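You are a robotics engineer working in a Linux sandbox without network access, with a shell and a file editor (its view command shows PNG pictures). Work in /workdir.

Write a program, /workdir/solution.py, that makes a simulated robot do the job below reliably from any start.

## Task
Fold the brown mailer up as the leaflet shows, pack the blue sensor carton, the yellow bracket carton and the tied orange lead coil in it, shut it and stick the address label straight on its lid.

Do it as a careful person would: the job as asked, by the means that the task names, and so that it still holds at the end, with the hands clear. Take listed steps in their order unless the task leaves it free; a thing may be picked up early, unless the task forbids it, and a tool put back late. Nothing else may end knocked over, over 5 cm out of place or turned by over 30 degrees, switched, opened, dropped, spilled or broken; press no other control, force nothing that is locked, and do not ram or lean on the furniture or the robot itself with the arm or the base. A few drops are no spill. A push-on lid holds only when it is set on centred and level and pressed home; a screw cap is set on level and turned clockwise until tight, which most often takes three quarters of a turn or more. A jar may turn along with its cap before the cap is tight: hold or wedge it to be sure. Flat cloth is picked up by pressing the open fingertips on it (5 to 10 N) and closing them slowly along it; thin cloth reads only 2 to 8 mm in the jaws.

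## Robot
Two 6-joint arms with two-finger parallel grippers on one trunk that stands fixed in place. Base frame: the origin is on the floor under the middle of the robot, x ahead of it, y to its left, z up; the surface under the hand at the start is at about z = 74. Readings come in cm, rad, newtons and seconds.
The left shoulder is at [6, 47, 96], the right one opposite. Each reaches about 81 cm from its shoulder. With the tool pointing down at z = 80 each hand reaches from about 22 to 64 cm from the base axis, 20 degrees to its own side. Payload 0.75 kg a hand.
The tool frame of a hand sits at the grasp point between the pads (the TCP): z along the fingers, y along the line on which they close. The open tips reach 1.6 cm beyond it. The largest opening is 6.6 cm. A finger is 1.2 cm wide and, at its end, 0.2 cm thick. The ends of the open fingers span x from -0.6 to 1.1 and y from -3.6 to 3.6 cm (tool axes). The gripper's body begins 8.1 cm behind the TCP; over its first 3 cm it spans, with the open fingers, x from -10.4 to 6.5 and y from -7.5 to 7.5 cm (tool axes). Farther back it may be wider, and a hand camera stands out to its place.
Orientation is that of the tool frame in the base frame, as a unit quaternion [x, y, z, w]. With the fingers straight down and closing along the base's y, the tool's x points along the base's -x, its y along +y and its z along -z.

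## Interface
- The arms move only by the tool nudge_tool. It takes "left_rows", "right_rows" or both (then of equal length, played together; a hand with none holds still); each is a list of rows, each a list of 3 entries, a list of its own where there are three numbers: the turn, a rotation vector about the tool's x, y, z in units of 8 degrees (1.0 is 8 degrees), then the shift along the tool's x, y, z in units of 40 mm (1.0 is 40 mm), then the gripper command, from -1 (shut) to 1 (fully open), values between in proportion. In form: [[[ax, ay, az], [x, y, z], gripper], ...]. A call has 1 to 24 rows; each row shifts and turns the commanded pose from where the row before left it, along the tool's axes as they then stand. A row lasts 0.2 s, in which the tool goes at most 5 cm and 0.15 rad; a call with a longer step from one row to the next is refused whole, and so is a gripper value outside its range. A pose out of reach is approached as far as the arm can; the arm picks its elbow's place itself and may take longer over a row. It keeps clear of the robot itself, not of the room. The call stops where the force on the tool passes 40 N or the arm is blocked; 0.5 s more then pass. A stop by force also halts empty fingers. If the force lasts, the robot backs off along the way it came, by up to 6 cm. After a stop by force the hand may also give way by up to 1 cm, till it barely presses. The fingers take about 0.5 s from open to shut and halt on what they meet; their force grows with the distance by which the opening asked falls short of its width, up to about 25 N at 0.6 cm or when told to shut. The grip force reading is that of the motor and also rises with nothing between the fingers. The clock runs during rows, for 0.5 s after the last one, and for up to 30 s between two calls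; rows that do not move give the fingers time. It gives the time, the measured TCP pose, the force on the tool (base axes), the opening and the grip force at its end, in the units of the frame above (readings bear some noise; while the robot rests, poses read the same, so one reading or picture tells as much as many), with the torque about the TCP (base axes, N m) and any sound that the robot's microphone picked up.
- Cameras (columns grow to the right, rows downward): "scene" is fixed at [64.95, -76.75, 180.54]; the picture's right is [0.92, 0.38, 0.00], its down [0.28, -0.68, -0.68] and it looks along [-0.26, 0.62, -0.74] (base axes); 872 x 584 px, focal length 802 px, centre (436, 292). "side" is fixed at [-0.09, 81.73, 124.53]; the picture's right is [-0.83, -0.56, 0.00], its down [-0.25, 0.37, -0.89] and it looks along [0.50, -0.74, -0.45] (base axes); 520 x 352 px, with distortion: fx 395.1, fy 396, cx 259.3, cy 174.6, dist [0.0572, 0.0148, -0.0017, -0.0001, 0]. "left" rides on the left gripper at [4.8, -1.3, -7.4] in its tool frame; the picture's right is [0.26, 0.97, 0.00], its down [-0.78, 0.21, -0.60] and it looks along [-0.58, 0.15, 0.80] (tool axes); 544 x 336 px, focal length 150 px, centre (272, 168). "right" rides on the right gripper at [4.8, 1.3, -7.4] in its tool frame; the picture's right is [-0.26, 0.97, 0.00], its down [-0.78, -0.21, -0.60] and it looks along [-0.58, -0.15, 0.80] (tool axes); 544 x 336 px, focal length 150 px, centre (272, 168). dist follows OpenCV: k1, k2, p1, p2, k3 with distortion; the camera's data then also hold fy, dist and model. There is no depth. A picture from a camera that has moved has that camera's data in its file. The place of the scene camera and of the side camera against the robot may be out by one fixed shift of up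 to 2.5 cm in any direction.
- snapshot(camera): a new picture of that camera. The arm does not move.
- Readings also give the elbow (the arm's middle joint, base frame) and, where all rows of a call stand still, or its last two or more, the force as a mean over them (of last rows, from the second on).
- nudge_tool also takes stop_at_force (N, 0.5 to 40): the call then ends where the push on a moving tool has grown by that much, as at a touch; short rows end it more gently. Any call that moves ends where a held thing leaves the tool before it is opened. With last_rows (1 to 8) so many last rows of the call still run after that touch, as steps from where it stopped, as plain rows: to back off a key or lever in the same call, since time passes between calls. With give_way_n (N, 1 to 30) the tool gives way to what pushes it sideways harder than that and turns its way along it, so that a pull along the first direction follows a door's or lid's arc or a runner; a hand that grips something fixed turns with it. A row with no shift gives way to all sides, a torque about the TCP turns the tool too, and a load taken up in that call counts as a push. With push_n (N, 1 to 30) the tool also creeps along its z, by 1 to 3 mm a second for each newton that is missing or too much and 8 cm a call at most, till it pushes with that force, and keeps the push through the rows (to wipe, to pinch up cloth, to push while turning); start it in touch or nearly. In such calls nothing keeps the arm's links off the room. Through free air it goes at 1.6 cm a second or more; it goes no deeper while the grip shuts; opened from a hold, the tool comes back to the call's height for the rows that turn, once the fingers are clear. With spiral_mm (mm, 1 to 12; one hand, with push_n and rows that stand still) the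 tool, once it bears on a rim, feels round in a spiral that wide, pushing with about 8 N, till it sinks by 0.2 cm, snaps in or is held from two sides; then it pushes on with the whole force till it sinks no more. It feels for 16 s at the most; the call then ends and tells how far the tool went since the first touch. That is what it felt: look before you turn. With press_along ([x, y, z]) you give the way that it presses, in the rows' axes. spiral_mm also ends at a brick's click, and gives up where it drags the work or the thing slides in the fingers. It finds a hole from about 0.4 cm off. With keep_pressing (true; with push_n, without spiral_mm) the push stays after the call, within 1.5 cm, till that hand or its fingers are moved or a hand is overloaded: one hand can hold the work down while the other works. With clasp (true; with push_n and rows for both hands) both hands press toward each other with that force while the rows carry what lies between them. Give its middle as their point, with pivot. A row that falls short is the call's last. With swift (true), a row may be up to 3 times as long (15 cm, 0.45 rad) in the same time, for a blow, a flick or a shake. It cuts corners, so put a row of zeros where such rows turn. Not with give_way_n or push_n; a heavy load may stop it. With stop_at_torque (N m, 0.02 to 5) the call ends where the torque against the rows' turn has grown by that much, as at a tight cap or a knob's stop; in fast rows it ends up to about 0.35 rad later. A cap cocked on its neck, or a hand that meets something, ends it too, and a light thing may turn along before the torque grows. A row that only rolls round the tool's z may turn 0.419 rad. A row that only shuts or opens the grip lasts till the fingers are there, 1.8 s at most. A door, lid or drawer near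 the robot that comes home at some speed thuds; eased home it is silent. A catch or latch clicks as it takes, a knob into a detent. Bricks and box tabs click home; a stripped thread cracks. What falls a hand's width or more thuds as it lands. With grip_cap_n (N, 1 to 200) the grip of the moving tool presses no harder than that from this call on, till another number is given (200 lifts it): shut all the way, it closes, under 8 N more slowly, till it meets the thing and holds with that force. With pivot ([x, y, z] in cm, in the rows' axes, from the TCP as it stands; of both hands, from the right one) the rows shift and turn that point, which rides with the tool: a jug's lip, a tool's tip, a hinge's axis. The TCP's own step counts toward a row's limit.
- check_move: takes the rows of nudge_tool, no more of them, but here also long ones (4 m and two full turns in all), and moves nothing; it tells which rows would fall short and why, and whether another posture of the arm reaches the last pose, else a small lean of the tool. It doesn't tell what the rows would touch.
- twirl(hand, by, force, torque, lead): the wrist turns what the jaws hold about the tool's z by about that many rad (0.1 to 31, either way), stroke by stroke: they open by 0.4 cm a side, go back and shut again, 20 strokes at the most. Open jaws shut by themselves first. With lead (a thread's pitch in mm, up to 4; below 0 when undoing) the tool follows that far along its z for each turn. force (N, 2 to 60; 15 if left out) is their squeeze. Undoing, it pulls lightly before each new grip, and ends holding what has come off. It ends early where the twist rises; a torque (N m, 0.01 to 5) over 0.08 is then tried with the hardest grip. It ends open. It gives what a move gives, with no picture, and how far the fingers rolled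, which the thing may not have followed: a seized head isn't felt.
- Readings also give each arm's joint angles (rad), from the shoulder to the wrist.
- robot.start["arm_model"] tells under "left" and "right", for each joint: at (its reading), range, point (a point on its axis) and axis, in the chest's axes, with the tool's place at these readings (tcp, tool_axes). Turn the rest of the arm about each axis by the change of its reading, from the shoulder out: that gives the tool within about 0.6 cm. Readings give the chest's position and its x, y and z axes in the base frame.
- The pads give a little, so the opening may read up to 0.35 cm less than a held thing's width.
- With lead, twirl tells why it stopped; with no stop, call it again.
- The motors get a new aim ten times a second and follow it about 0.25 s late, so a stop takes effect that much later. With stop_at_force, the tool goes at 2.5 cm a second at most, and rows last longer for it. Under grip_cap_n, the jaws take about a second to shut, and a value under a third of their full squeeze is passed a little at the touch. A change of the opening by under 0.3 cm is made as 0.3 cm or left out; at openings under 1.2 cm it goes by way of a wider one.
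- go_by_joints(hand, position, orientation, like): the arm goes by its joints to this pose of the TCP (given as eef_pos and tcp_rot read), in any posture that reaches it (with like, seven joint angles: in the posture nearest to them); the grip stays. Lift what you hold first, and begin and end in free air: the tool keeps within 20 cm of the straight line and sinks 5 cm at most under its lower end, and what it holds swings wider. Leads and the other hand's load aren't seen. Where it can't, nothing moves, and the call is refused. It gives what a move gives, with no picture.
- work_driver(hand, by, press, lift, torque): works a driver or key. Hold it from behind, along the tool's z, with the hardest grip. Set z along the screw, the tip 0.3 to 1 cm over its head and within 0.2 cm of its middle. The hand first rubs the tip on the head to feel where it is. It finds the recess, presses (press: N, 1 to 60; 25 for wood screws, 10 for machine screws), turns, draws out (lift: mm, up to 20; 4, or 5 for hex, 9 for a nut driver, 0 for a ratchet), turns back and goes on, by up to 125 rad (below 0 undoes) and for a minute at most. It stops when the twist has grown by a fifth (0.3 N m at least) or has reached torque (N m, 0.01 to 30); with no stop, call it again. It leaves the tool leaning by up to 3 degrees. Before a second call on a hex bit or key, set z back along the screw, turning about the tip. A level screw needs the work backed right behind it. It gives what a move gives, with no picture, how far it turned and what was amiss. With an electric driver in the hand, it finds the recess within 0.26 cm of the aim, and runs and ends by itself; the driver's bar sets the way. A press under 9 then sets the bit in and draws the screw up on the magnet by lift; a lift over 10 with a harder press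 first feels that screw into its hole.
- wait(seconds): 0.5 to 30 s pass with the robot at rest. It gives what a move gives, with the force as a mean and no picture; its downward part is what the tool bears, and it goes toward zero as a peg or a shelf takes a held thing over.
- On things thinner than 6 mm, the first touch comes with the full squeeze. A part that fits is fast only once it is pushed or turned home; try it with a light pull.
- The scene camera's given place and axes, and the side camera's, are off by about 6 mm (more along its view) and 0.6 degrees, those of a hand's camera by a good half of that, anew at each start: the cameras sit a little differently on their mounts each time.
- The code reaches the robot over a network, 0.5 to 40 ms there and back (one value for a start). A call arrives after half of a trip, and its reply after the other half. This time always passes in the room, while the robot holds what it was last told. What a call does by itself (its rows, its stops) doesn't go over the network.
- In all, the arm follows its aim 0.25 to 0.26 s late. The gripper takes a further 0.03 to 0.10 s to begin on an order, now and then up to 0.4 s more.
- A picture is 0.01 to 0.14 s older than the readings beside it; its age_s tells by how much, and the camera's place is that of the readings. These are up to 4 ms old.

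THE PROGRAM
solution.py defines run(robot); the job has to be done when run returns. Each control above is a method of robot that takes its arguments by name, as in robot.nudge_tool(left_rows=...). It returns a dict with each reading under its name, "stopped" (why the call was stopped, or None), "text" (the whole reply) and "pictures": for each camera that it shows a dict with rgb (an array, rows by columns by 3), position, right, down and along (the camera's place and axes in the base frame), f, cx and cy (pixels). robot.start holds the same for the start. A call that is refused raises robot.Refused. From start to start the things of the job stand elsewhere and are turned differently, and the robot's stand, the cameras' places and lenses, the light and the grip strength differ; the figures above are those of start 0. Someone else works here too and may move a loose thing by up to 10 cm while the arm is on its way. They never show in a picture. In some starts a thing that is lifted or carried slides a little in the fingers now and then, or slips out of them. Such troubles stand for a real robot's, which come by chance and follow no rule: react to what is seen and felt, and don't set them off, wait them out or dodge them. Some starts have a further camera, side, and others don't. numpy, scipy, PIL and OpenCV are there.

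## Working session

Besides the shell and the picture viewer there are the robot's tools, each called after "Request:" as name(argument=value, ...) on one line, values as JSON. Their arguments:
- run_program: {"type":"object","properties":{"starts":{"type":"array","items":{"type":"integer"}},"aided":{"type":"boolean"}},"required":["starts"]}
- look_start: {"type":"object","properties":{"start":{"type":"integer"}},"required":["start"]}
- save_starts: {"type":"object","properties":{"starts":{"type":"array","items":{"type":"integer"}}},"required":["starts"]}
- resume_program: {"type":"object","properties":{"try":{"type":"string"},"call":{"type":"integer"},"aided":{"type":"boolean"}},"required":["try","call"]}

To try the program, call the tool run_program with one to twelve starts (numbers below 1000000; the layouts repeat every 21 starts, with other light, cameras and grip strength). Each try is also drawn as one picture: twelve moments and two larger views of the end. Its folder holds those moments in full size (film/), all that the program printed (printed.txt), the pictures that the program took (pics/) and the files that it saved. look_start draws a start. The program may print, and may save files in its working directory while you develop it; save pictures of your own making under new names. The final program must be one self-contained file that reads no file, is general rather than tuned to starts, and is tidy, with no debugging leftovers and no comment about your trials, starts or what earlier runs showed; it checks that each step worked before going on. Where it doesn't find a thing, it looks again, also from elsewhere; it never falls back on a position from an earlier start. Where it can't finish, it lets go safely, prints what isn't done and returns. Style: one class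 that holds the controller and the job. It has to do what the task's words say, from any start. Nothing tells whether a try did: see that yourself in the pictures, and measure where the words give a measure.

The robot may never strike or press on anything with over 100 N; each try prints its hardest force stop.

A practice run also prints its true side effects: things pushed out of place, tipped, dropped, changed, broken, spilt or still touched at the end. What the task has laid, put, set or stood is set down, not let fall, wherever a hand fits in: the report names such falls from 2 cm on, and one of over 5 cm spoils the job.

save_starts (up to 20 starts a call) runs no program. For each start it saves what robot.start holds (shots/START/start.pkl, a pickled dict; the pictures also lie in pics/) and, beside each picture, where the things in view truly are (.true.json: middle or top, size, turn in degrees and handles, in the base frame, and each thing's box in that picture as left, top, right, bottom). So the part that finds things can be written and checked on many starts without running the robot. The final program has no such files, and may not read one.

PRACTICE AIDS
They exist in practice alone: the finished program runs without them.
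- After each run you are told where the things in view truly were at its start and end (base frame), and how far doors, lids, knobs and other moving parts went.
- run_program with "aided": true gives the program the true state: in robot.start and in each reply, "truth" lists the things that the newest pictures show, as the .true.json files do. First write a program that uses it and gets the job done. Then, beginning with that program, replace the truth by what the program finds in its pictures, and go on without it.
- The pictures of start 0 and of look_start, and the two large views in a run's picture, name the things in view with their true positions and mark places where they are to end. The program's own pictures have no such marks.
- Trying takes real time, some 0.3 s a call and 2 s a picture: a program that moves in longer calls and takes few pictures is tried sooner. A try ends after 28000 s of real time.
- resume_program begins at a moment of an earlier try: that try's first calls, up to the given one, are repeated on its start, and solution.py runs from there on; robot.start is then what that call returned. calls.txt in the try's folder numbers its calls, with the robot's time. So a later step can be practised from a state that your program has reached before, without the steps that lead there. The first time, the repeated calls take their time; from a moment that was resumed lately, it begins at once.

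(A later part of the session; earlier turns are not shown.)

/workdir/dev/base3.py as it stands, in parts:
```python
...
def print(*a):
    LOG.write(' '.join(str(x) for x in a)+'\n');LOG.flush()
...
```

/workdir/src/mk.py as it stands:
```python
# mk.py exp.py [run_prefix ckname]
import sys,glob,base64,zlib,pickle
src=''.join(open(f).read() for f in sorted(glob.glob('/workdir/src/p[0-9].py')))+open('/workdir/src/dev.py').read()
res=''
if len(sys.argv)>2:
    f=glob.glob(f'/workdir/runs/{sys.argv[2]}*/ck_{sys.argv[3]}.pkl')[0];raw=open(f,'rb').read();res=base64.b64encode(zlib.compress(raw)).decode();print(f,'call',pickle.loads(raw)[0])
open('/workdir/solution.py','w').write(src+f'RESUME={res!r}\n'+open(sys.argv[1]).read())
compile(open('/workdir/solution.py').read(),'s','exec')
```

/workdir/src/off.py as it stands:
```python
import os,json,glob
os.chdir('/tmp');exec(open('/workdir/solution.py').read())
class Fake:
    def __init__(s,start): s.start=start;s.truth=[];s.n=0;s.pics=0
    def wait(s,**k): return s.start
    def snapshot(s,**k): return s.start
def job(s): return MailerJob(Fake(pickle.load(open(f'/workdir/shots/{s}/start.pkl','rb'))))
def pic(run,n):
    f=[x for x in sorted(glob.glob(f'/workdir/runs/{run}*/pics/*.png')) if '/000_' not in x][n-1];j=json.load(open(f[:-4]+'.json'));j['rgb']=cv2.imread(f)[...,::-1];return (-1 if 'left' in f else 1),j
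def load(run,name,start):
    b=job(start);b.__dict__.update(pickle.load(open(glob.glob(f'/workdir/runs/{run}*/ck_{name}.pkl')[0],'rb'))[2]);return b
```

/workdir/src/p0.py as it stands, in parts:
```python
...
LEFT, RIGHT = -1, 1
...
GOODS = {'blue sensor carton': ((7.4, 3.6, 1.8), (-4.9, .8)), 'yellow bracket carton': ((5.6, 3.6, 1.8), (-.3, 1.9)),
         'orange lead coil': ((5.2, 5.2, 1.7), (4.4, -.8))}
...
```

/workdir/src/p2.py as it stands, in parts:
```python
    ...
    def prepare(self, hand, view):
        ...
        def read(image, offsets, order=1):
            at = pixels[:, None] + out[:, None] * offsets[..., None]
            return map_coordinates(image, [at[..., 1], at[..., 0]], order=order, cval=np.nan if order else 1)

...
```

```bash
cd /workdir/src; for f in x2 x11 x13 x14 x15 x16 t9 t2 dry; do echo "#### $f"; cat $f.py; done; cat ../L ../sheet.py; ls ../runs | tail -5; python3 -c "
import json
for s in (0,1): 
    print(json.dumps(json.load(open(f'/workdir/shots/{s}/pics/000_left.true.json')))[:2500])
"
```

```text
#### x2
def overview(b,*hands):
    b.move({h:b.gaze([h*9,-4,2],15,inward(h,40)) for h in hands});return b.look(*hands)
def floor_hold(b):
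    R=inward(RIGHT,0,90,pitch=10*(b.state[PLACE[0]]>37));b.go(RIGHT,[9,-2,12],R,gap=OPEN);b.hold(RIGHT,5.6,-1.5,R,OPEN)
def flap_hold(b,hand):
    b.go(hand,[hand*19,-2,12],inward(hand,12,180),gap=OPEN);b.hold(hand,hand*18.5,0,inward(hand,12,180),OPEN,22)
def need(b,n,a):
    assert b.angle(n)>a,n
def walls(b):
    for end,n in((1,'back'),(-1,'front')):
        if end<0 or isinstance(b,globals().get('Dry',int)):
            floor_hold(b);b.expect(shift=.2,yaw=1);b.inspect(LEFT,[-10,5*end,0])
            e=b.pinch_ear(end);assert e;b.ck(n+'pinch')
        else: e=78
        b.crank_wall(end,e,41)
        b.expect({n:85,(n+' ear',LEFT):-25,(n+' ear',RIGHT):-12},10,shift=.7,yaw=3);b.expect({'lid':0},3);b.rise(RIGHT,height=13);overview(b,LEFT,RIGHT);b.ck(n);b.peek();need(b,n,78)
def ears(b):
    for h in (LEFT,RIGHT):
        flap_hold(b,-h)
        for end,n in((1,'back ear'),(-1,'front ear')):
            b.fold_ear(h,end);b.peek('after');assert b.true_state()[1].get((n,h),70)>60;b.expect({(n,h):73},shift=.3,yaw=1);b.expect({'back':b.angle('back'),'front':b.angle('front')},6)
        b.rise(-h)
    overview(b,LEFT,RIGHT);b.ck('ears');b.peek();need(b,'back',65)
def sides(b,h):
    R=inward(-h,20,90,pitch=8);b.go(-h,[-h*7,-2,12],R,gap=0);b.hold(-h,-h*3.8,-.7,R,0)
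    b.expect(shift=.2,yaw=1);b.inspect(h,[h*14,-2,0]);b.ck('held')
def side2(b,h):
    assert b.roll_wall(h)
    b.roll2(h);b.ck('pinched')
def experiment(b):
    b.roll2(LEFT)
#### x11
def side(b,h,first):
    assert b.pinch_front(-h)
    if not first: b.slide(-h,40,11.3)
    b.expect({'front':89},2,shift=.5,yaw=2)
    if first: b.nudge_back(h)
    b.inspect(h,[h*11,-3,2]);b.get_under(h,21.3 if first else 9.5)
    ok=b.roll_wall(h);b.let_go(-h)
    b.expect({('outer',h):90,('ridge',h):82,('inner',h):97,('front ear',h):90,('back ear',h):90},.5,shift=.5,yaw=1.5);b.expect({'back':87},3)
    b.move({k:b.gaze([k*9,-4,2],15,inward(k,40)) for k in NAME});b.look(*NAME);b.peek();b.ck(NAME[h]);assert ok or isinstance(b,globals().get('Dry',int))
def experiment(b):
    side(b,LEFT,True);side(b,RIGHT,False)
#### x13
def experiment(b):
    b.quiet=1
    assert b.pin_lid(RIGHT);hand=LEFT
    p=b.tip(LEFT)-2.2*b.pose(LEFT)[1][:,2]
    b.move({hand: [dict(F=[0, 0, 0]), dict(gap=2, rows=3), dict(p=p), dict(p=p + 6 * hand * U + UP),dict(p=[hand * 18, -3, 13], R=inward(hand, 0, pitch=10))]}, step=2, free=False)
    b.peek('wings');b.expect({'lid':50,'tuck':38},6,shift=.8,yaw=3);b.inspect(LEFT,[-4,-2,8],40,13);b.ck('wings');assert b.true_state()[1].get(('wing',1),90)>78
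    b.close_lid(LEFT);b.last=b.robot.wait(seconds=10);b.peek('later');b.ck('shut')
#### x14
def experiment(b):
    b.quiet=1;h=LEFT
    b.go(RIGHT,[20,-3,16],inward(RIGHT,20))
    b.expect({'lid':72,'tuck':100},4,shift=.8,yaw=3);b.inspect(LEFT,[-4,-2,6],45,15);b.peek()
    R=inward(h,30,0)
    b.move({h:[dict(p=[0,-2.8,13],R=R,gap=0),dict(p=[0,-2.9,9.5])]})
    for v,z in((-3.1,8),(-3.3,7),(-3.4,6.3),(-3.4,5.9)):
        b.go(h,[0,v,z],step=.4,free=False);b.rep('press',h);b.peek()
    b.settle(h)
    b.move({h:[dict(F=-14*UP,rows=3),dict(rows=5)]},free=False);b.rep('press',h);b.peek()
    b.rise(h,height=14);b.peek('free')
    b.go(h,[-18,-3,16],inward(h,20));b.last=b.robot.wait(seconds=20);b.peek('later');b.ck('closed')
#### x15
def lab(b,tag='',cams=('left','right')):
    for c in cams: b.robot.snapshot(camera=c)
    t=[t for t in b.robot.truth if t['name']=='address label']
    b.log(b.robot.n,'pic',b.robot.pics,tag,[[v for k,v in x.items() if k not in('name','box','size')] for x in t],'F',b.felt(RIGHT).round(),'gap',b.opening(RIGHT),'err',(b.pose(RIGHT)[0]-b.pose(RIGHT,b.aim[RIGHT])[0]).round(1))
MailerJob.lab=lab
def experiment(b):
    h=RIGHT;c=np.array([27.2,-33.1,7.5]);be=-28
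    b.move({h:b.from_base(b.gaze(c,14,tool(be-90,10,be))),LEFT:dict(p=[-5,0,20],R=inward(LEFT,30))})
    c,be=b.see_label(b.snap(h),c,10) or (c,be);b.log(c,be,b.label_attitude(c,be))
    b.move({LEFT:b.from_base(dict(p=[31,-14,12],R=tool(-108+180,58,-108),gap=OPEN))})
    b.take_label(c,be);b.ck('label')
#### x16
def lab(b,tag='',cams=('left','right')):
    for c in cams: b.robot.snapshot(camera=c)
    t=[t for t in b.robot.truth if t['name']=='address label']
    b.log(b.robot.n,'pic',b.robot.pics,tag,[[v for k,v in x.items() if k not in('name','box','size')] for x in t],'F',b.felt(RIGHT).round(),'gap',b.opening(RIGHT),'err',(b.pose(RIGHT)[0]-b.pose(RIGHT,b.aim[RIGHT])[0]).round(1))
MailerJob.lab=lab
def experiment(b):
    b.expect(shift=.3,yaw=1);b.expect({'lid':91,'tuck':89},1)
    b.move({LEFT:[dict(p=b.from_base(dict(p=[31,-8,94]))['p']),dict(p=[0,0,18],R=inward(LEFT,30,180))]})
    if isinstance(b,globals().get('Dry',int)): b.see_label=lambda v,n,a,w:(n,a);b.absorb=lambda v:1
    assert b.lay_label(0);b.ck('laid');b.rub_label();b.inspect(LEFT,[0,0,6],25,12);b.lab('end',['right','scene']);b.peek()
#### t9
exec(open('/workdir/src/off.py').read())
import time
ims=[]
for s in range(21):
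    b=job(s);b.log=lambda *a:None;t0=time.time()
    vs=[b.prepare(h,dict(b.last['pictures'][NAME[h]])) for h in NAME]
    T={}
    for f in glob.glob(f'/workdir/shots/{s}/pics/*.true.json'):
        d=json.load(open(f));T.update({t['name']:t for t in (d if isinstance(d,list) else d['things'])})
    b.measure_bench(vs);r=b.find_blank(vs);m=T['brown mailer']
    out=[]
    for n in GOODS:
        g=b.see_goods(vs[0],n);t=[v for k,v in T.items() if n in k][0]
        out.append(None if g is None else np.r_[(g[0]-t['centre'])[:2],(np.degrees(np.arctan2(g[1][1,0],g[1][0,0]))-t['yaw']+90)%180-90].round().astype(int))
    print(s,b.bench_edge,b.leaflet,r and np.r_[np.array(r[:2])-m['centre'][:2],np.degrees(wrap(r[2]-np.radians(m['yaw'])))].round(1),*out,round(time.time()-t0,1))
    c=b.plan(vs);im=(np.clip(c/2,0,1).transpose(1,2,0)[::-1,::-1,[0,2,1]]*255).astype('u1').copy()
    for x in(b.bench_edge,b.leaflet): im[155-int((x-8)/CELL),::3]=255
    cv2.putText(im,str(s),(2,12),0,.45,(0,255,255));ims.append(im)
cv2.imwrite('/workdir/v/s.png',np.vstack([np.hstack(ims[i:i+7]) for i in(0,7,14)]))
#### t2
exec(open('/workdir/src/dry.py').read())
import sys
b=dry(41,6);b.bench_edge=20
if len(sys.argv)>1:
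    d=pickle.loads(zlib.decompress(base64.b64decode(RESUME)))[2];b.__dict__.update(d);b.slack={}
try: experiment(b)
except RuntimeError as e: print(traceback.format_exc()[-500:])
#### dry
exec(open('/workdir/src/off.py').read())
import sys
from scipy.spatial import cKDTree
def box(x,y,s): 
    g=[np.linspace(a,b,int((b-a)/.8)+2) for a,b in(x,y,s)];P=np.array(np.meshgrid(*g)).reshape(3,-1).T;P[:,2]=1.6-P[:,2];return P
def hull(h,g):
    H=dict(rail=box((-2.2,3),(-7.5,7.5),(8.8,11.3)),cam=box((3,6.3),(h*1.3-2,h*1.3+2),(8.5,12.5)),d405=np.vstack([box((-11.5,-6.5),(-2.3,2.3),(11.2,15.5)),box((-6.5,-2),(-1.5,1.5),(11.2,14))]),wrist=box((-3,3),(-3,3),(11.3,24)))
    H['finger']=np.vstack([box((-.3-.33*t,.85+.26*t),(g/2+.087*t,g/2+.2+.49*t),(s,s+.01))*[1,k,1] for k in(-1,1) for s in np.arange(0,8.8,.7) for t in[min(s,6.7)]])
    return H
class Dry(MailerJob):
    skip=()
    def log(s,*a):
        if str(a[0])=='unreachable': print(a[0],a[1],a[2].get('p'),a[3],np.degrees(a[4]).round())
    def peek(s,*a): pass
    def ck(s,n): pass
    def true_state(s): return dict(centre=[0,0],yaw=0,tilt=0),{}
    def look(s,*h): return len(h)
    def joints(s,h): return s.aim[h] if h in s.aim else MailerJob.joints(s,h)
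    def opening(s,h): return max(s.gap.get(h,6.6),.18)
    def land(s,h,p,finger=0): s.go(h,p,finger=finger)
    def cloud(s,h,q,g):
        p,R=s.pose(h,q);return {k:s.world(p+v@R.T) for k,v in hull(h,g).items()}
    def move(s,ways,step=3.,free=True,**o):
        T={h:s.trace(h,w if isinstance(w,list) else [w],step) for h,w in ways.items()};N=max(map(len,T.values()));worst={}
        pts={}
        for n,(F,sh) in s.panels(s.state).items():
            O=np.array(PANELS[n][3],'f4');G=np.mgrid[O[:,0].min():O[:,0].max()+.01:.4,O[:,1].min():O[:,1].max()+.01:.4].reshape(2,-1).T
            G=G[[cv2.pointPolygonTest(O,(float(a),float(b)),False)>=0 for a,b in G]] if n not in CACHE else CACHE[n];CACHE[n]=G;pts[n]=cKDTree(G@F[:,:2].T+sh)
        def w(k,d): worst[k]=min(worst.get(k,9),d)
        for i in range(N):
            C={h:s.cloud(h,*(T[h][((i+1)*len(T[h])-1)//N][:2] if h in T else (s.aim[h],s.gap[h]))) for h in NAME}
            for h in T:
                q=T[h][((i+1)*len(T[h])-1)//N][0];mg=np.minimum(q-JOINT_LOW,JOINT_HIGH-q);w((NAME[h][0],'limit%d'%(mg.argmin()+1)),mg.min()*5);other=cKDTree(np.vstack(list(C[-h].values())))
                for k,P in C[h].items():
                    w((NAME[h][0],k,'hand'),other.query(P,distance_upper_bound=3)[0].min()-.5)
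                    w((NAME[h][0],k,'plate'),np.maximum(P[:,0]-17.6,P[:,2]-83.3).min())
                    w((NAME[h][0],k,'block'),np.maximum(P[:,1]+25,P[:,2]-81.8).min())
                    if k!='finger': w((NAME[h][0],k,'table'),P[:,2].min()-74.3)
                    for n,t in pts.items():
                        if k!='finger' or (free and n not in('floor',) and t.data[:,2].max()>75): w((NAME[h][0],k,s.short(n)),t.query(P,distance_upper_bound=3)[0].min()-.4)
        for h,t in T.items(): s.aim[h],s.gap[h],s.force[h]=t[-1]
        bad={' '.join(k):round(float(d),1) for k,d in worst.items() if d<.6}
        f=sys._getframe(1);names=[]
        while f and len(names)<3 and f.f_code.co_name!='<module>': names.append(f'{f.f_code.co_name}:{f.f_lineno}');f=f.f_back
        if bad and not names[0].startswith(('go','land','rise')): print('<'.join(names),bad)
        return True
CACHE={}
def dry(x,y,**ang):
    b=Dry(Fake(pickle.load(open('/workdir/shots/20/start.pkl','rb'))));b.state[PLACE]=[x,y,-np.pi/2]
    for h in NAME: b.aim[h]=b.solve(h,np.array([h*20,0,16.]),inward(h,35))
    return b
#!/bin/bash
d=$(ls -d /workdir/runs/* | tail -1); echo $d; cat $d/log.txt | cut -c1-${1:-170}
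import sys,glob,cv2,numpy as np
# sheet.py run cam cols scale [crop x0,y0,x1,y1 | -] [from to]
import os
if os.path.exists('/workdir/v/s.png'): os.remove('/workdir/v/s.png')
run,cam,cols,sc=sys.argv[1],sys.argv[2],int(sys.argv[3]),float(sys.argv[4])
d=sorted(glob.glob(f'/workdir/runs/*'))[-1] if run=='last' else glob.glob(f'/workdir/runs/{run}*')[0]
fs=[f for f in sorted(glob.glob(d+'/pics/*.png')) if any(f.endswith('_'+c+'.png') for c in cam.split(','))]
num=lambda f:int(f.split('/')[-1].split('_')[0])
fs.sort(key=num)
if len(sys.argv)>6:
    if sys.argv[6][0]=='-': fs=fs[int(sys.argv[6]):int(sys.argv[7]) if len(sys.argv)>7 else None]
    elif ',' in sys.argv[6]: fs=[f for f in fs if num(f) in map(int,sys.argv[6].split(','))]
    else: fs=[f for f in fs if int(sys.argv[6])<=num(f)<=(int(sys.argv[7]) if len(sys.argv)>7 else 1e9)]
else: fs=[f for f in fs if num(f)>0]
ims=[]
for f in fs:
    im=cv2.imread(f)
    if len(sys.argv)>5 and sys.argv[5]!='-':
        x0,y0,x1,y1=map(int,sys.argv[5].split(','));im=im[y0:y1,x0:x1]
    im=cv2.resize(im,None,fx=sc,fy=sc,interpolation=cv2.INTER_AREA if sc<1 else cv2.INTER_CUBIC)
    if ims and im.shape!=ims[0].shape: im=cv2.resize(im,ims[0].shape[1::-1],interpolation=cv2.INTER_AREA)
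    im=(255*(im/255.)**0.8).astype('u1')
    cv2.putText(im,f.split('/')[-1][:-4],(3,13),0,.45,(0,255,255),1);ims.append(im)
while len(ims)%cols: ims.append(ims[0]*0)
cv2.imwrite('/workdir/v/s.png',np.vstack([np.hstack(ims[i:i+cols]) for i in range(0,len(ims),cols)]))
print(d,len(fs))
062_start20
063_start20
064_start20
065_start20
066_start20
{"time_s": 0.0, "things": [{"name": "brown mailer", "centre": [39.3, -3.3, 74.1], "size": [18.6, 11.3, 0.3], "yaw": 66.0, "tilt": 0, "foot_top_z": [74.0, 74.3], "box": [92, 7, 195, 119]}, {"name": "blue sensor carton", "centre": [28.4, 40.9, 74.9], "size": [7.4, 3.6, 1.8], "yaw": 141.0, "tilt": 0, "foot_top_z": [74.0, 75.8], "box": [321, 81, 358, 113]}, {"name": "brown mailer inside", "top": [38.9, -3.1, 74.3], "size": [14.2, 8.6], "yaw": 66.0}, {"name": "yellow bracket carton", "centre": [53.1, 37.7, 74.9], "size": [5.6, 3.6, 1.8], "yaw": 143.0, "tilt": 0, "foot_top_z": [74.0, 75.8], "box": [276, 163, 297, 181]}, {"name": "tied orange lead coil", "centre": [55.0, 24.0, 74.8], "size": [5.2, 5.2, 1.7], "yaw": -75.0, "tilt": 0, "foot_top_z": [74.0, 75.7], "box": [236, 158, 252, 171]}, {"name": "address label", "centre": [43.2, -31.8, 81.5], "size": [6.0, 8.0, 0.0], "yaw": -99.0, "tilt": 0, "foot_top_z": [81.5, 81.6]}, {"name": "brown mailer left back ear", "centre": [26.9, -10.3, 74.1], "handles": [[26.5, -12.3, 74.1]], "moves": "turns", "axis": [-0.91, 0.41, 0.0], "pivot": [27.7, -8.0, 74.1], "now": 0.0, "shut_open": [90.0, 0.0], "box": [101, 0, 110, 6]}, {"name": "brown mailer back wall", "centre": [31.5, 0.2, 74.1], "moves": "turns", "axis": [0.41, 0.91, 0.0], "pivot": [34.1, -1.0, 74.1], "now": -0.0, "shut_open": [90.0, 0.0], "box": [108, 0, 207, 84]}, {"name": "brown mailer left lid wing", "centre": [19.5, -5.8, 74.1], "handles":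 [[17.6, -7.1, 74.1]], "moves": "turns", "axis": [-0.91, 0.41, 0.0], "pivot": [20.6, -3.9, 74.1], "now": 0.0, "shut_open": [90.0, 0.0]}, {"name": "brown mailer left outer wall", "centre": [34.3, -14.5, 74.1], "moves": "turns", "axis": [-0.91, 0.41, 0.0], "pivot": [35.5, -11.8, 74.1], "now": -0.0, "shut_open": [90.0, 0.0], "box": [58, 0, 106, 59]}, {"name": "brown mailer left wall top", "centre": [33.0, -17.4, 74.1], "moves": "turns", "axis": [-0.91, 0.41, 0.0], "pivot": [33.1, -17.1, 74.1], "now": 0.0, "shut_open": [90.0, 0.0], "box": [55, 0, 64, 33]}, {"name": "brown mailer lid", "centre": [23.8, 3.6, 74.1], "moves": "turns", "axis": [0.41, 0.91, 0.0], "pivot": [28.8, 1.4, 74.1], "now": -0.0, "shut_open": [90.0, 0.0], "box": [143, 0, 234, 60]}, {"name": "brown mailer left inner wall", "centre": [31.7, -20.3, 74.1], "handles": [[30.8, -22.2, 74.1]], "moves": "turns", "axis": [-0.91, 0.41, 0.0], "pivot": [32.8, -17.7, 74.1], "now": 0.0, "shut_open": [90.0, 0.0], "box": [16, 0, 59, 30]}, {"name": "brown mailer left front ear", "ce
{"time_s": 0.0, "things": [{"name": "brown mailer", "centre": [28.1, 6.6, 74.1], "size": [18.6, 11.3, 0.3], "yaw": -120.0, "tilt": 0, "foot_top_z": [74.0, 74.3]}, {"name": "blue sensor carton", "centre": [40.8, 36.2, 74.9], "size": [7.4, 3.6, 1.8], "yaw": 136.0, "tilt": 0, "foot_top_z": [74.0, 75.8], "box": [253, 47, 293, 87]}, {"name": "brown mailer inside", "top": [28.5, 6.4, 74.3], "size": [14.2, 8.6], "yaw": -120.0}, {"name": "yellow bracket carton", "centre": [44.4, 24.5, 74.9], "size": [5.6, 3.6, 1.8], "yaw": 115.0, "tilt": 0, "foot_top_z": [74.0, 75.8], "box": [198, 56, 232, 81]}, {"name": "tied orange lead coil", "centre": [56.7, 31.4, 74.8], "size": [5.2, 5.2, 1.7], "yaw": 5.0, "tilt": 0, "foot_top_z": [74.0, 75.7], "box": [228, 120, 248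, 141]}, {"name": "address label", "centre": [41.4, -35.2, 81.5], "size": [6.0, 8.0, 0.0], "yaw": -76.0, "tilt": 0, "foot_top_z": [81.5, 81.6]}, {"name": "brown mailer right back ear", "centre": [29.7, -7.6, 74.1], "handles": [[28.4, -9.1, 74.1]], "moves": "turns", "axis": [-0.87, 0.5, 0.0], "pivot": [31.1, -5.5, 74.1], "now": 0.0, "shut_open": [90.0, 0.0]}, {"name": "brown mailer right outer wall", "centre": [22.0, -4.1, 74.1], "moves": "turns", "axis": [-0.87, 0.5, 0.0], "pivot": [23.5, -1.5, 74.1], "now": -0.0, "shut_open": [90.0, 0.0]}, {"name": "brown mailer right wall top", "centre": [20.4, -6.9, 74.1], "moves": "turns", "axis": [-0.87, 0.5, 0.0], "pivot": [20.6, -6.6, 74.1], "now": 0.0, "shut_open": [90.0, 0.0]}, {"name": "brown mailer right lid wing", "centre": [37.8, -10.9, 74.1], "handles": [[37.8, -13.1, 74.1]], "moves": "turns", "axis": [-0.87, 0.5, 0.0], "pivot": [38.6, -8.9, 74.1], "now": 0.0, "shut_open": [90.0, 0.0]}, {"name": "brown mailer right inner wall", "centre": [18.8, -9.6, 74.1], "handles": [[17.8, -11.4, 74.1]], "moves": "turns", "axis": [-0.87, 0.5, 0.0], "pivot": [20.3, -7.2, 74.1], "now": 0.0, "shut_open": [90.0, 0.0]}, {"name": "brown mailer back wall", "centre": [35.5, 2.3, 74.1], "moves": "turns", "axis": [-0.5, -0.87, 0.0], "pivot": [33.0, 3.8, 74.1], "now": -0.0, "shut_open": [90.0, 0.0], "box": [107, 0, 149, 31]}, {"name": "brown mailer lid", "centre": [42.8, -1.8, 74.1], "moves": "turns", "axis": [-0.5, -0.87, 0.0], "pivot": [38.0, 0.9, 74.1], "now": -0.0, "shut_open": [90.0, 0.0], "box": [29, 0, 135, 72]}, {"name": "brown mailer right front ear", "centre": [15.1, 0.8, 74.1], "handles": [[14.5, -1.1, 74.1]], "moves": "turns", "axis": [-0.87, 0.5, 0.0], "pivot": [16.2, 3.1, 74.1],
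```

View /workdir/start0/pics/000_scene.png

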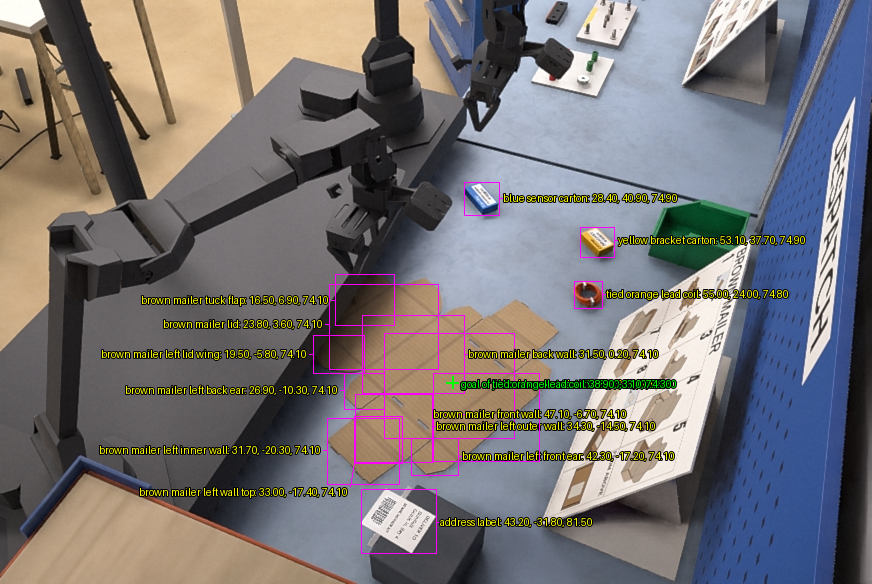

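```bash
cd /workdir/src; python3 mk.py x16.py; cat > t10.py <<'EOF'
exec(open('/workdir/src/off.py').read())
def truth(s):
    T={}
    for f in glob.glob(f'/workdir/shots/{s}/pics/*.true.json'):
        d=json.load(open(f));T.update({t['name']:t for t in d['things']})
    return T
if __name__=='__main__':
  ims=[]
  for s in range(21):
    T=truth(s);b=job(s);b.log=lambda *a:None
    m=T['brown mailer'];print(s,'M',m['centre'][:2],m['yaw'],*[(n[0],*[v for k,v in T.items() if n in k][0]['centre'][:2],[v for k,v in T.items() if n in k][0]['yaw']) for n in GOODS],'L',T['address label']['centre'][:2],[k for k in T if 'mailer' not in k and 'carton' not in k and 'coil' not in k and 'label' not in k])
    v=b.prepare(LEFT,dict(b.last['pictures']['left']))
    row=[]
    for t in json.load(open(f'/workdir/shots/{s}/pics/000_left.true.json'))['things']:
        if t['name'] in GOODS or 'coil' in t['name']:
            if 'box' in t:
                x0,y0,x1,y1=t['box'];cx,cy=(x0+x1)//2,(y0+y1)//2
                im=np.pad(v['rgb'],((40,40),(40,40),(0,0)))[cy+10:cy+70,cx+10:cx+70]
                ims.append(cv2.resize(im[...,::-1],None,fx=2,fy=2,interpolation=cv2.INTER_CUBIC))
  while len(ims)%11: ims.append(ims[0]*0)
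  cv2.imwrite('/workdir/v/s.png',np.vstack([np.hstack(ims[i:i+11]) for i in range(0,len(ims),11)]))
EOF
python3 t10.py
```

```text
0 M [39.3, -3.3] 66.0 ('b', 28.4, 40.9, 141.0) ('y', 53.1, 37.7, 143.0) ('o', 55.0, 24.0, -75.0) L [43.2, -31.8] []
1 M [28.1, 6.6] -120.0 ('b', 40.8, 36.2, 136.0) ('y', 44.4, 24.5, 115.0) ('o', 56.7, 31.4, 5.0) L [41.4, -35.2] []
2 M [28.4, -0.5] -95.0 ('b', 46.9, 26.8, 80.0) ('y', 34.3, 39.0, -135.0) ('o', 54.5, 24.2, -119.0) L [30.8, -34.5] []
3 M [41.2, -1.1] 37.0 ('b', 43.8, 39.7, -19.0) ('y', 26.4, 31.4, -159.0) ('o', 45.8, 26.0, -19.0) L [34.9, -35.6] []
4 M [35.2, -10.3] -16.0 ('b', 40.1, 26.8, -122.0) ('y', 24.9, 23.8, 37.0) ('o', 41.9, 36.5, 47.0) L [31.3, -39.9] []
5 M [40.8, -11.2] -16.0 ('b', 58.3, 40.4, -104.0) ('y', 45.6, 24.3, -60.0) ('o', 56.2, 21.6, -106.0) L [47.0, -37.1] []
6 M [33.7, -5.8] -97.0 ('b', 43.8, 23.5, -107.0) ('y', 54.9, 23.2, 51.0) ('o', 35.3, 25.4, -4.0) L [48.7, -37.6] []
7 M [37.7, -5.7] -111.0 ('b', 66.7, 36.6, 103.0) ('y', 36.2, 25.1, -84.0) ('o', 58.0, 23.5, 89.0) L [51.3, -37.9] []
8 M [43.7, 4.2] 131.0 ('b', 34.3, 42.3, -66.0) ('y', 37.7, 27.5, 40.0) ('o', 60.7, 24.9, -113.0) L [46.5, -34.1] []
9 M [32.3, -4.0] -114.0 ('b', 31.6, 21.5, -28.0) ('y', 51.6, 22.8, 116.0) ('o', 28.8, 35.4, -8.0) L [42.0, -32.5] []
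10 M [40.4, 5.2] 86.0 ('b', 60.1, 41.3, -38.0) ('y', 45.6, 39.3, -128.0) ('o', 53.1, 30.8, 115.0) L [50.1, -38.3] []
11 M [39.1, 7.8] 148.0 ('b', 56.7, 39.7, -117.0) ('y', 44.1, 42.9, -64.0) ('o', 38.3, 30.0, -44.0) L [42.8, -32.4] []
12 M [39.0, -11.4] -95.0 ('b', 34.3, 25.0, -61.0) ('y', 45.3, 24.0, -11.0) ('o', 59.4, 20.6, -65.0) L [50.2, -33.3] []
13 M [26.3, -4.8] -75.0 ('b', 44.5, 23.3, -173.0) ('y', 34.9, 33.4, 19.0) ('o', 61.4, 31.2, 3.0) L [40.5, -38.4] []
14 M [36.5, 6.1] -99.0 ('b', 53.2, 41.8, -97.0) ('y', 58.0, 26.7, -71.0) ('o', 40.7, 35.4, -57.0) L [42.0, -38.3] []
15 M [31.0, 4.3] -69.0 ('b', 32.7, 34.2, -121.0) ('y', 51.8, 28.0, 145.0) ('o', 43.7, 48.5, 16.0) L [33.6, -33.0] []
16 M [38.9, -1.1] -164.0 ('b', 40.3, 22.1, 158.0) ('y', 55.7, 27.4, 52.0) ('o', 71.6, 29.4, -39.0) L [38.4, -39.5] []
17 M [34.4, 3.7] -70.0 ('b', 29.4, 38.1, 10.0) ('y', 45.1, 34.3, 33.0) ('o', 55.9, 27.4, -127.0) L [49.5, -32.8] []
18 M [41.3, 7.2] -176.0 ('b', 42.3, 23.9, 162.0) ('y', 27.0, 25.9, -61.0) ('o', 44.5, 36.7, -89.0) L [36.6, -39.4] []
19 M [42.2, -5.2] 49.0 ('b', 68.8, 41.1, 21.0) ('y', 67.5, 26.2, -79.0) ('o', 46.2, 22.8, -129.0) L [42.8, -34.0] []
20 M [31.3, 0.2] -87.0 ('b', 35.0, 38.4, -115.0) ('y', 44.7, 23.5, 130.0) ('o', 64.7, 34.0, -112.0) L [27.2, -33.1] []
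```

View /workdir/v/s.png

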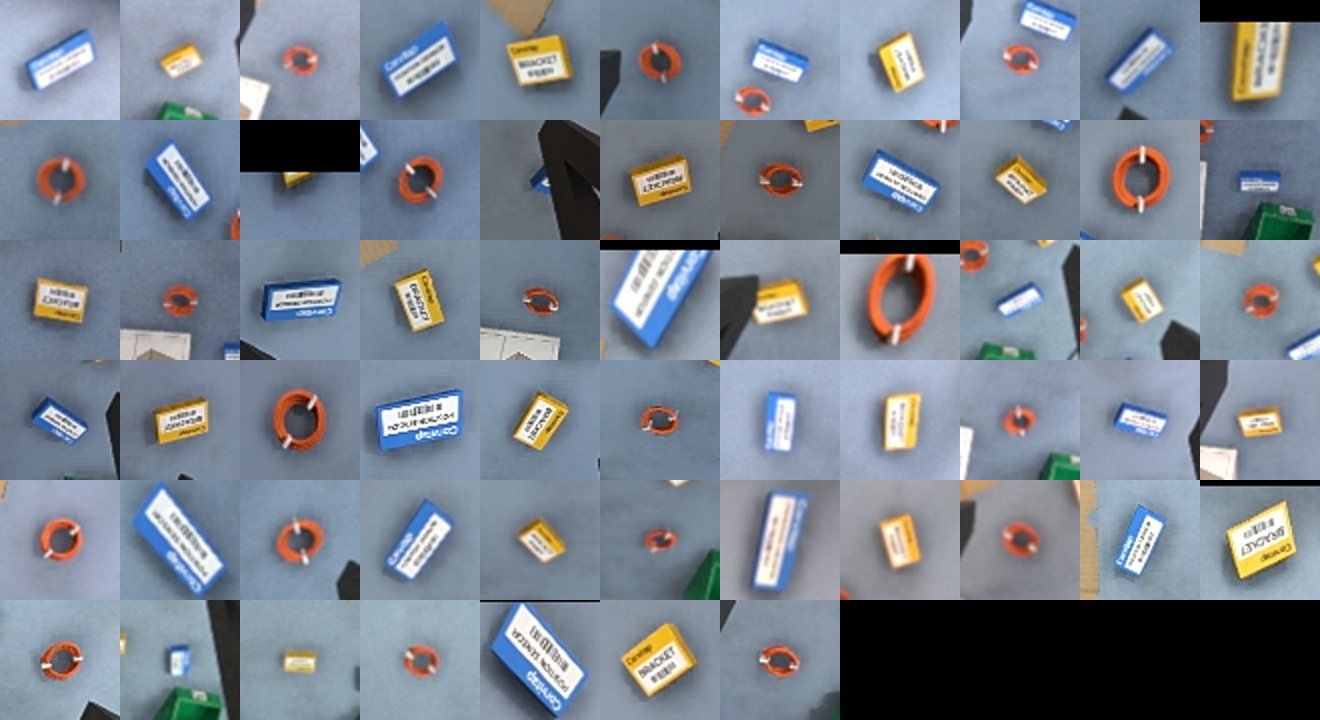

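```bash
cd /workdir/src; cat > t11.py <<'EOF'
exec(open('/workdir/src/t10.py').read().split("if __name__")[0])
for s in range(21):
    b=job(s);b.log=lambda *a:None
    v=b.prepare(LEFT,dict(b.last['pictures']['left']));out=[]
    for t in json.load(open(f'/workdir/shots/{s}/pics/000_left.true.json'))['things']:
        if t['name'] in GOODS or 'coil' in t['name']:
            if 'box' in t:
                x0,y0,x1,y1=t['box'];P=np.dstack([v[k] for k in('warm','green','light')])[y0:y1,x0:x1].reshape(-1,3)
                if not len(P): continue
                w=P[:,0]*(-1 if 'blue' in t['name'] else 1)
                out.append(t['name'].split()[-2][:3]+str(np.median(P[w>np.percentile(w,85)],0))+str(np.median(P[P[:,2]>np.percentile(P[:,2],93)],0)))
    print(s,*out)
EOF
python3 t11.py
```

```text
0 sen[-0.71 -0.03 -0.26][-0.04 -0.01  0.29] bra[ 1.04  0.31 -0.01][0.07 0.02 0.26] lea[ 0.67 -0.23 -0.52][ 0.2  -0.11 -0.1 ]
1 sen[-0.72 -0.   -0.22][0.01 0.   0.38] bra[1.41 0.47 0.12][0.1  0.01 0.42] lea[ 1.17 -0.12 -0.62][ 0.22 -0.07 -0.19]
2 sen[-0.88 -0.   -0.31][-0.01  0.    0.32] bra[0.99 0.34 0.08][0.07 0.02 0.34] lea[ 0.74 -0.19 -0.43][ 0.22 -0.09  0.  ]
3 sen[-0.68 -0.02 -0.26][-0.01 -0.    0.35] bra[1.2  0.37 0.11][0.09 0.01 0.42] lea[ 1.08 -0.16 -0.52][ 0.18 -0.07 -0.03]
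4 sen[-0.73 -0.01 -0.19][ 0.01 -0.01  0.45] bra[ 1.05  0.29 -0.2 ][0.49 0.1  0.27] lea[ 1.24 -0.13 -0.5 ][ 0.17 -0.07  0.02]
5 sen[-1.07  0.04 -0.75][-0.33 -0.02  0.15] bra[ 1.33  0.42 -0.13][0.11 0.02 0.39] lea[ 1.17 -0.13 -0.73][ 0.16 -0.07 -0.02]
6 sen[-0.89  0.   -0.29][-0.02  0.01  0.44] bra[ 1.47  0.5  -0.01][0.09 0.01 0.3 ] lea[ 1.35 -0.06 -0.43][ 0.08 -0.03  0.03]
7 sen[-1.07  0.02 -0.46][-0.06 -0.03  0.41] bra[1.21 0.35 0.15][ 0.08 -0.    0.51] lea[ 1.22 -0.15 -0.44][ 0.25 -0.12 -0.07]
8 sen[-1.02  0.03 -0.56][-0.01  0.    0.42] bra[1.2  0.39 0.17][0.14 0.03 0.44] lea[ 1.02 -0.14 -0.66][ 0.17 -0.06  0.01]
9 sen[-0.94  0.02 -0.17][-0.07  0.    0.38] bra[1.31 0.45 0.05][0.02 0.02 0.34] lea[ 1.32 -0.08 -0.64][-0.15 -0.02 -0.05]
10 sen[-0.58 -0.02 -0.48][-0.05  0.    0.33] bra[0.89 0.26 0.02][0.04 0.02 0.34] lea[ 1.11 -0.14 -0.52][ 0.18 -0.09 -0.17]
11 sen[-0.88 -0.01 -0.45][-0.02 -0.02  0.37] bra[ 1.11  0.31 -0.02][0.11 0.01 0.43] lea[ 1.38 -0.08 -0.56][ 0.12 -0.06  0.03]
12 sen[-0.84  0.03 -0.18][0.01 0.01 0.49] bra[1.15 0.36 0.08][0.12 0.03 0.4 ] lea[ 1.04 -0.14 -0.56][ 0.12 -0.06 -0.07]
13 sen[-0.84 -0.   -0.18][-0.03 -0.    0.35] bra[0.85 0.27 0.16][0.03 0.02 0.36] lea[ 0.86 -0.19 -0.47][ 0.15 -0.1  -0.11]
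14 sen[-0.76 -0.04 -0.41][-0.04 -0.01  0.29] bra[ 0.79  0.18 -0.08][0.11 0.04 0.29] lea[ 1.04 -0.15 -0.54][ 0.14 -0.09 -0.09]
15 sen[-0.71 -0.   -0.19][0.02 0.01 0.45] lea[ 1.14 -0.11 -0.36][ 0.13 -0.04  0.08]
16 sen[-0.75 -0.   -0.19][-0.01  0.    0.42] bra[1.28 0.41 0.01][0.07 0.   0.33] lea[ 0.76 -0.21 -0.56][ 0.23 -0.09 -0.05]
17 sen[-0.63 -0.04 -0.19][-0.08  0.01  0.44] bra[0.92 0.25 0.12][0.   0.03 0.42] lea[ 0.81 -0.23 -0.6 ][ 0.21 -0.11 -0.03]
18 sen[-0.76  0.04 -0.2 ][-0.03  0.    0.3 ] bra[0.95 0.34 0.15][0.03 0.03 0.33] lea[ 1.07 -0.12 -0.74][-0.07 -0.02 -0.06]
19 sen[-0.75  0.02 -0.47][-0.11  0.02  0.3 ] bra[ 0.57  0.17 -0.16][0.14 0.07 0.26] lea[ 0.81 -0.16 -0.5 ][ 0.12 -0.04  0.01]
20 sen[-0.91  0.02 -0.23][-0.01  0.    0.38] bra[1.4  0.48 0.09][0.06 0.03 0.36] lea[ 0.98 -0.15 -0.57][ 0.17 -0.06 -0.03]
```

```bash
cd /workdir; grep -h '!!!' runs/*/log.txt | cut -c1-260 | sort | uniq -c | sort -rn | head -20; cat src/x12.py | head -12; cat src/x1.py
```

```text
      3 !!! stopped in row 5 (left hand): the force on the tool passed its limit at 40 N (the readings are from after the stop); the commanded pose is now the measured one []
      2 !!! stopped in row 2 (left hand): the held thing left the tool; the commanded pose is now the measured one []
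      2 !!! stopped in row 1 (left hand): the held thing left the tool; the commanded pose is now the measured one []
      1 !!! stopped in row 8 (left hand): the force on the tool passed its limit at 40 N (the readings are from after the stop); the commanded pose is now the measured one []
      1 !!! stopped in row 5 (right hand): the force on the tool passed its limit at 40 N (the readings are from after the stop); the commanded pose is now the measured one []
      1 !!! stopped in row 5 (left hand): the force on the tool passed its limit at 42 N (the readings are from after the stop); the commanded pose is now the measured one []
      1 !!! stopped in row 4 (left hand): the force on the tool passed its limit at 51 N (the readings are from after the stop); the commanded pose is now the measured one []
      1 !!! stopped in row 4 (left hand): the force on the tool passed its limit at 40 N (the readings are from after the stop); the commanded pose is now the measured one []
      1 !!! stopped in row 3 (right hand): the force on the tool passed its limit at 46 N (the readings are from after the stop); the commanded pose is now the measured one []
      1 !!! stopped in row 15 (left hand): the held thing left the tool; the commanded pose is now the measured one []
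      1 !!! None [('right hand out of reach, approached as far as the arm can', 'row 3 (row 3: joint 2 at its end (1 is at the shoulder); short by 0.8 cm and 0.0 rad)')]
      1 !!! None [('right hand out of reach, approached as far as the arm can', 'row 1 (row 1: joint 2 at its end (1 is at the shoulder); short by 3.2 cm and 0.07 rad)')]
      1 !!! None [('right hand out of reach, approached as far as the arm can', 'row 1 (row 1: joint 2 at its end (1 is at the shoulder); short by 0.6 cm and 0.0 rad)')]
      1 !!!  [('right hand out of reach, approached as far as the arm can', "row 8 (row 8: the arm would meet the robot's body; short by 0.4 cm and 0.0 rad)")]
      1 !!!  [('right hand out of reach, approached as far as the arm can', "row 6 (row 6: the arm would meet the robot's body; short by 0.3 cm and 0.0 rad)")]
def fine(b,h,tag):
    b.robot.snapshot(camera='scene');m,a=b.true_state()
    b.log(b.robot.n,tag,'tip',b.tip(h,h).round(2),'F',b.felt(h).round(),'gap %.2f %.0f'%(b.opening(h),b.last[NAME[h]+'_finger_force']),m['centre'],m['yaw'],m['tilt'],'ORI',[a.get((k,h),-99) for k in('outer','ridge','inner')])
def seat(b,h,push):
    b.settle(h);inner=b.tip(h,h)
    b.move({h:[dict(p=inner,finger=h,gap=1.5,F=push*h*U,rows=3),dict(rows=1)]},free=False);fine(b,h,'inner')
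    b.move({h:[dict(p=[*inner[:2],.7],finger=h,F=push*h*U-.6*push*UP,rows=5),dict(rows=2)]},free=False);fine(b,h,'down')
def side(b,h,first):
    assert b.pinch_front(-h)
    if not first: b.slide(-h,40,11.3)
    b.expect({'front':89},2,shift=.5,yaw=2)
    if first: b.nudge_back(h)
def experiment(b):
    b.cheat();b.state[PLACE]+=[1,-1,.04];b.expect(shift=2,yaw=4);b.bench_edge=20
    b.move({s:dict(p=[s*16,0,28],R=tool(-90)) for s in NAME})
    for (u,v,d,side,lean) in ((13,5,24,-90,0),(2,0,22,-90,45),(6,8,16,-90,25),(14,8,22,0,10),(13,6,22,90,5),(10,0,14,90,15)):
        b.move({s:b.gaze([s*u,v,0],d,side if s>0 else 180-side,lean,90+90*s) for s in NAME});b.look(LEFT,RIGHT)
    for s in NAME: b.log(b.state[HAND_STATE[s]]*([57]*6+[1]*6+[57]*3),'\n',np.sqrt(np.diag(b.cover))[HAND_STATE[s]]*([57]*6+[1]*6+[57]*3))
    b.ck('cal')
    for s in NAME:
        b.go(s,[s*13,-3,12],tool(-90));b.go(s,[s*13,0,1.2],gap=0)
        for z in (.8,.6,.45,.3,.15,0,-.2): b.go(s,[s*13,0,z],free=False);b.rep('touch',s)
        b.go(s,[s*15,0,14])
```

```bash
cd /workdir; python3 - <<'EOF'
import pickle,glob,numpy as np
from scipy.spatial.transform import Rotation as Ro
for f in sorted(glob.glob('runs/*/rec.pkl')):
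    R=[];h=open(f,'rb')
    try:
        while 1: R.append(pickle.load(h))
    except EOFError: pass
    for i,(n,name,kw,o) in enumerate(R):
        if any('reach' in k for k in o):
            print(f,n,len(kw.get('right_rows',[])),[l for l in o['text'].split('\n') if 'reach' in l or 'command' in l])
            mv=[r for r in R if r[1]=='nudge_tool' and 'right_rows' in r[2]];j=[r[0] for r in mv].index(n)
            if j<2: continue
            p=np.array(mv[j-2][3]['right_eef_pos']);F=Ro.from_quat(mv[j-2][3]['right_tcp_rot']).as_matrix()
            for r in mv[j-1:j+4]:
                for t,s,g in r[2]['right_rows']:
                    p=p+F@np.array(s)*4;F=F@Ro.from_rotvec(np.radians(np.array(t)*8)).as_matrix()
                print('   ',r[0],(np.array(r[3]['right_eef_pos'])-p).round(2),any('reach' in k for k in r[3]))
EOF
```

```text
Traceback (most recent call last):
  File "<stdin>", line 8, in <module>
ValueError: not enough values to unpack (expected 4, got 3)
```

```bash
cd /workdir; python3 - <<'EOF'
import pickle,glob,numpy as np
from scipy.spatial.transform import Rotation as Ro
for f in sorted(glob.glob('runs/*/rec.pkl')):
    R=[];h=open(f,'rb')
    try:
        while 1: R.append(pickle.load(h))
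    except EOFError: pass
    R=[r if len(r)==4 else (i,*r) for i,r in enumerate(R)]
    for i,(n,name,kw,o) in enumerate(R):
        if any('reach' in k for k in o):
            print(f,n,len(kw.get('right_rows',[])),[l for l in o.get('text','').split('\n') if 'reach' in l or 'command' in l])
            mv=[r for r in R if r[1]=='nudge_tool' and 'right_rows' in r[2]]
            if n not in [r[0] for r in mv]: continue
            j=[r[0] for r in mv].index(n)
            if j<2: continue
            p=np.array(mv[j-2][3]['right_eef_pos']);F=Ro.from_quat(mv[j-2][3]['right_tcp_rot']).as_matrix()
            for r in mv[j-1:j+4]:
                for t,s,g in r[2]['right_rows']:
                    p=p+F@np.array(s)*4;F=F@Ro.from_rotvec(np.radians(np.array(t)*8)).as_matrix()
                print('   ',r[0],(np.array(r[3]['right_eef_pos'])-p).round(2),any('reach' in k for k in r[3]))
EOF
```

```text
runs/007_start7/rec.pkl 1 10 ["left hand out of reach, approached as far as the arm can: row 10 (row 10: the arm can't take that pose from this posture; short by 1.7 cm and 0.105 rad)"]
runs/017_start17/rec.pkl 2 3 ['right hand out of reach, approached as far as the arm can: row 3 (row 3: joint 2 at its end (1 is at the shoulder); short by 0.8 cm and 0.0 rad)']
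runs/017_start17/rec.pkl 3 4 ['right hand out of reach, approached as far as the arm can: row 1 (row 1: joint 2 at its end (1 is at the shoulder); short by 0.6 cm and 0.0 rad)']
    2 [ 0.32 -0.05  1.2 ] True
    3 [-0.24  0.25  2.9 ] True
    4 [2.22 2.65 9.3 ] True
    13 [1.26 2.31 7.15] False
    14 [1.28 2.2  7.16] False
runs/017_start17/rec.pkl 4 2 ['right hand out of reach, approached as far as the arm can: row 1 (row 1: joint 2 at its end (1 is at the shoulder); short by 3.2 cm and 0.07 rad)']
    3 [-0.57  0.3   1.69] True
    4 [1.86 2.64 8.12] True
    13 [0.87 2.28 5.98] False
    14 [0.9  2.17 6.  ] False
    15 [1.29 1.87 6.52] False
runs/064_start20/rec.pkl 300 10 ["right hand out of reach, approached as far as the arm can: row 8 (row 8: the arm would meet the robot's body; short by 0.4 cm and 0.0 rad)"]
    298 [0.01 0.02 0.52] False
    300 [-0.51  0.43  1.61] True
    303 [-1.45  1.32  3.03] True
    306 [-2.19  0.74  2.46] False
    309 [-0.66  0.7   3.33] False
runs/064_start20/rec.pkl 303 7 ["right hand out of reach, approached as far as the arm can: row 6 (row 6: the arm would meet the robot's body; short by 0.3 cm and 0.0 rad)"]
    300 [-0.61  0.36  1.12] True
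    303 [-1.58  1.22  2.54] True
    306 [-2.31  0.63  1.96] False
    309 [-0.79  0.6   2.85] False
    312 [-1.77  0.57  1.99] False
```

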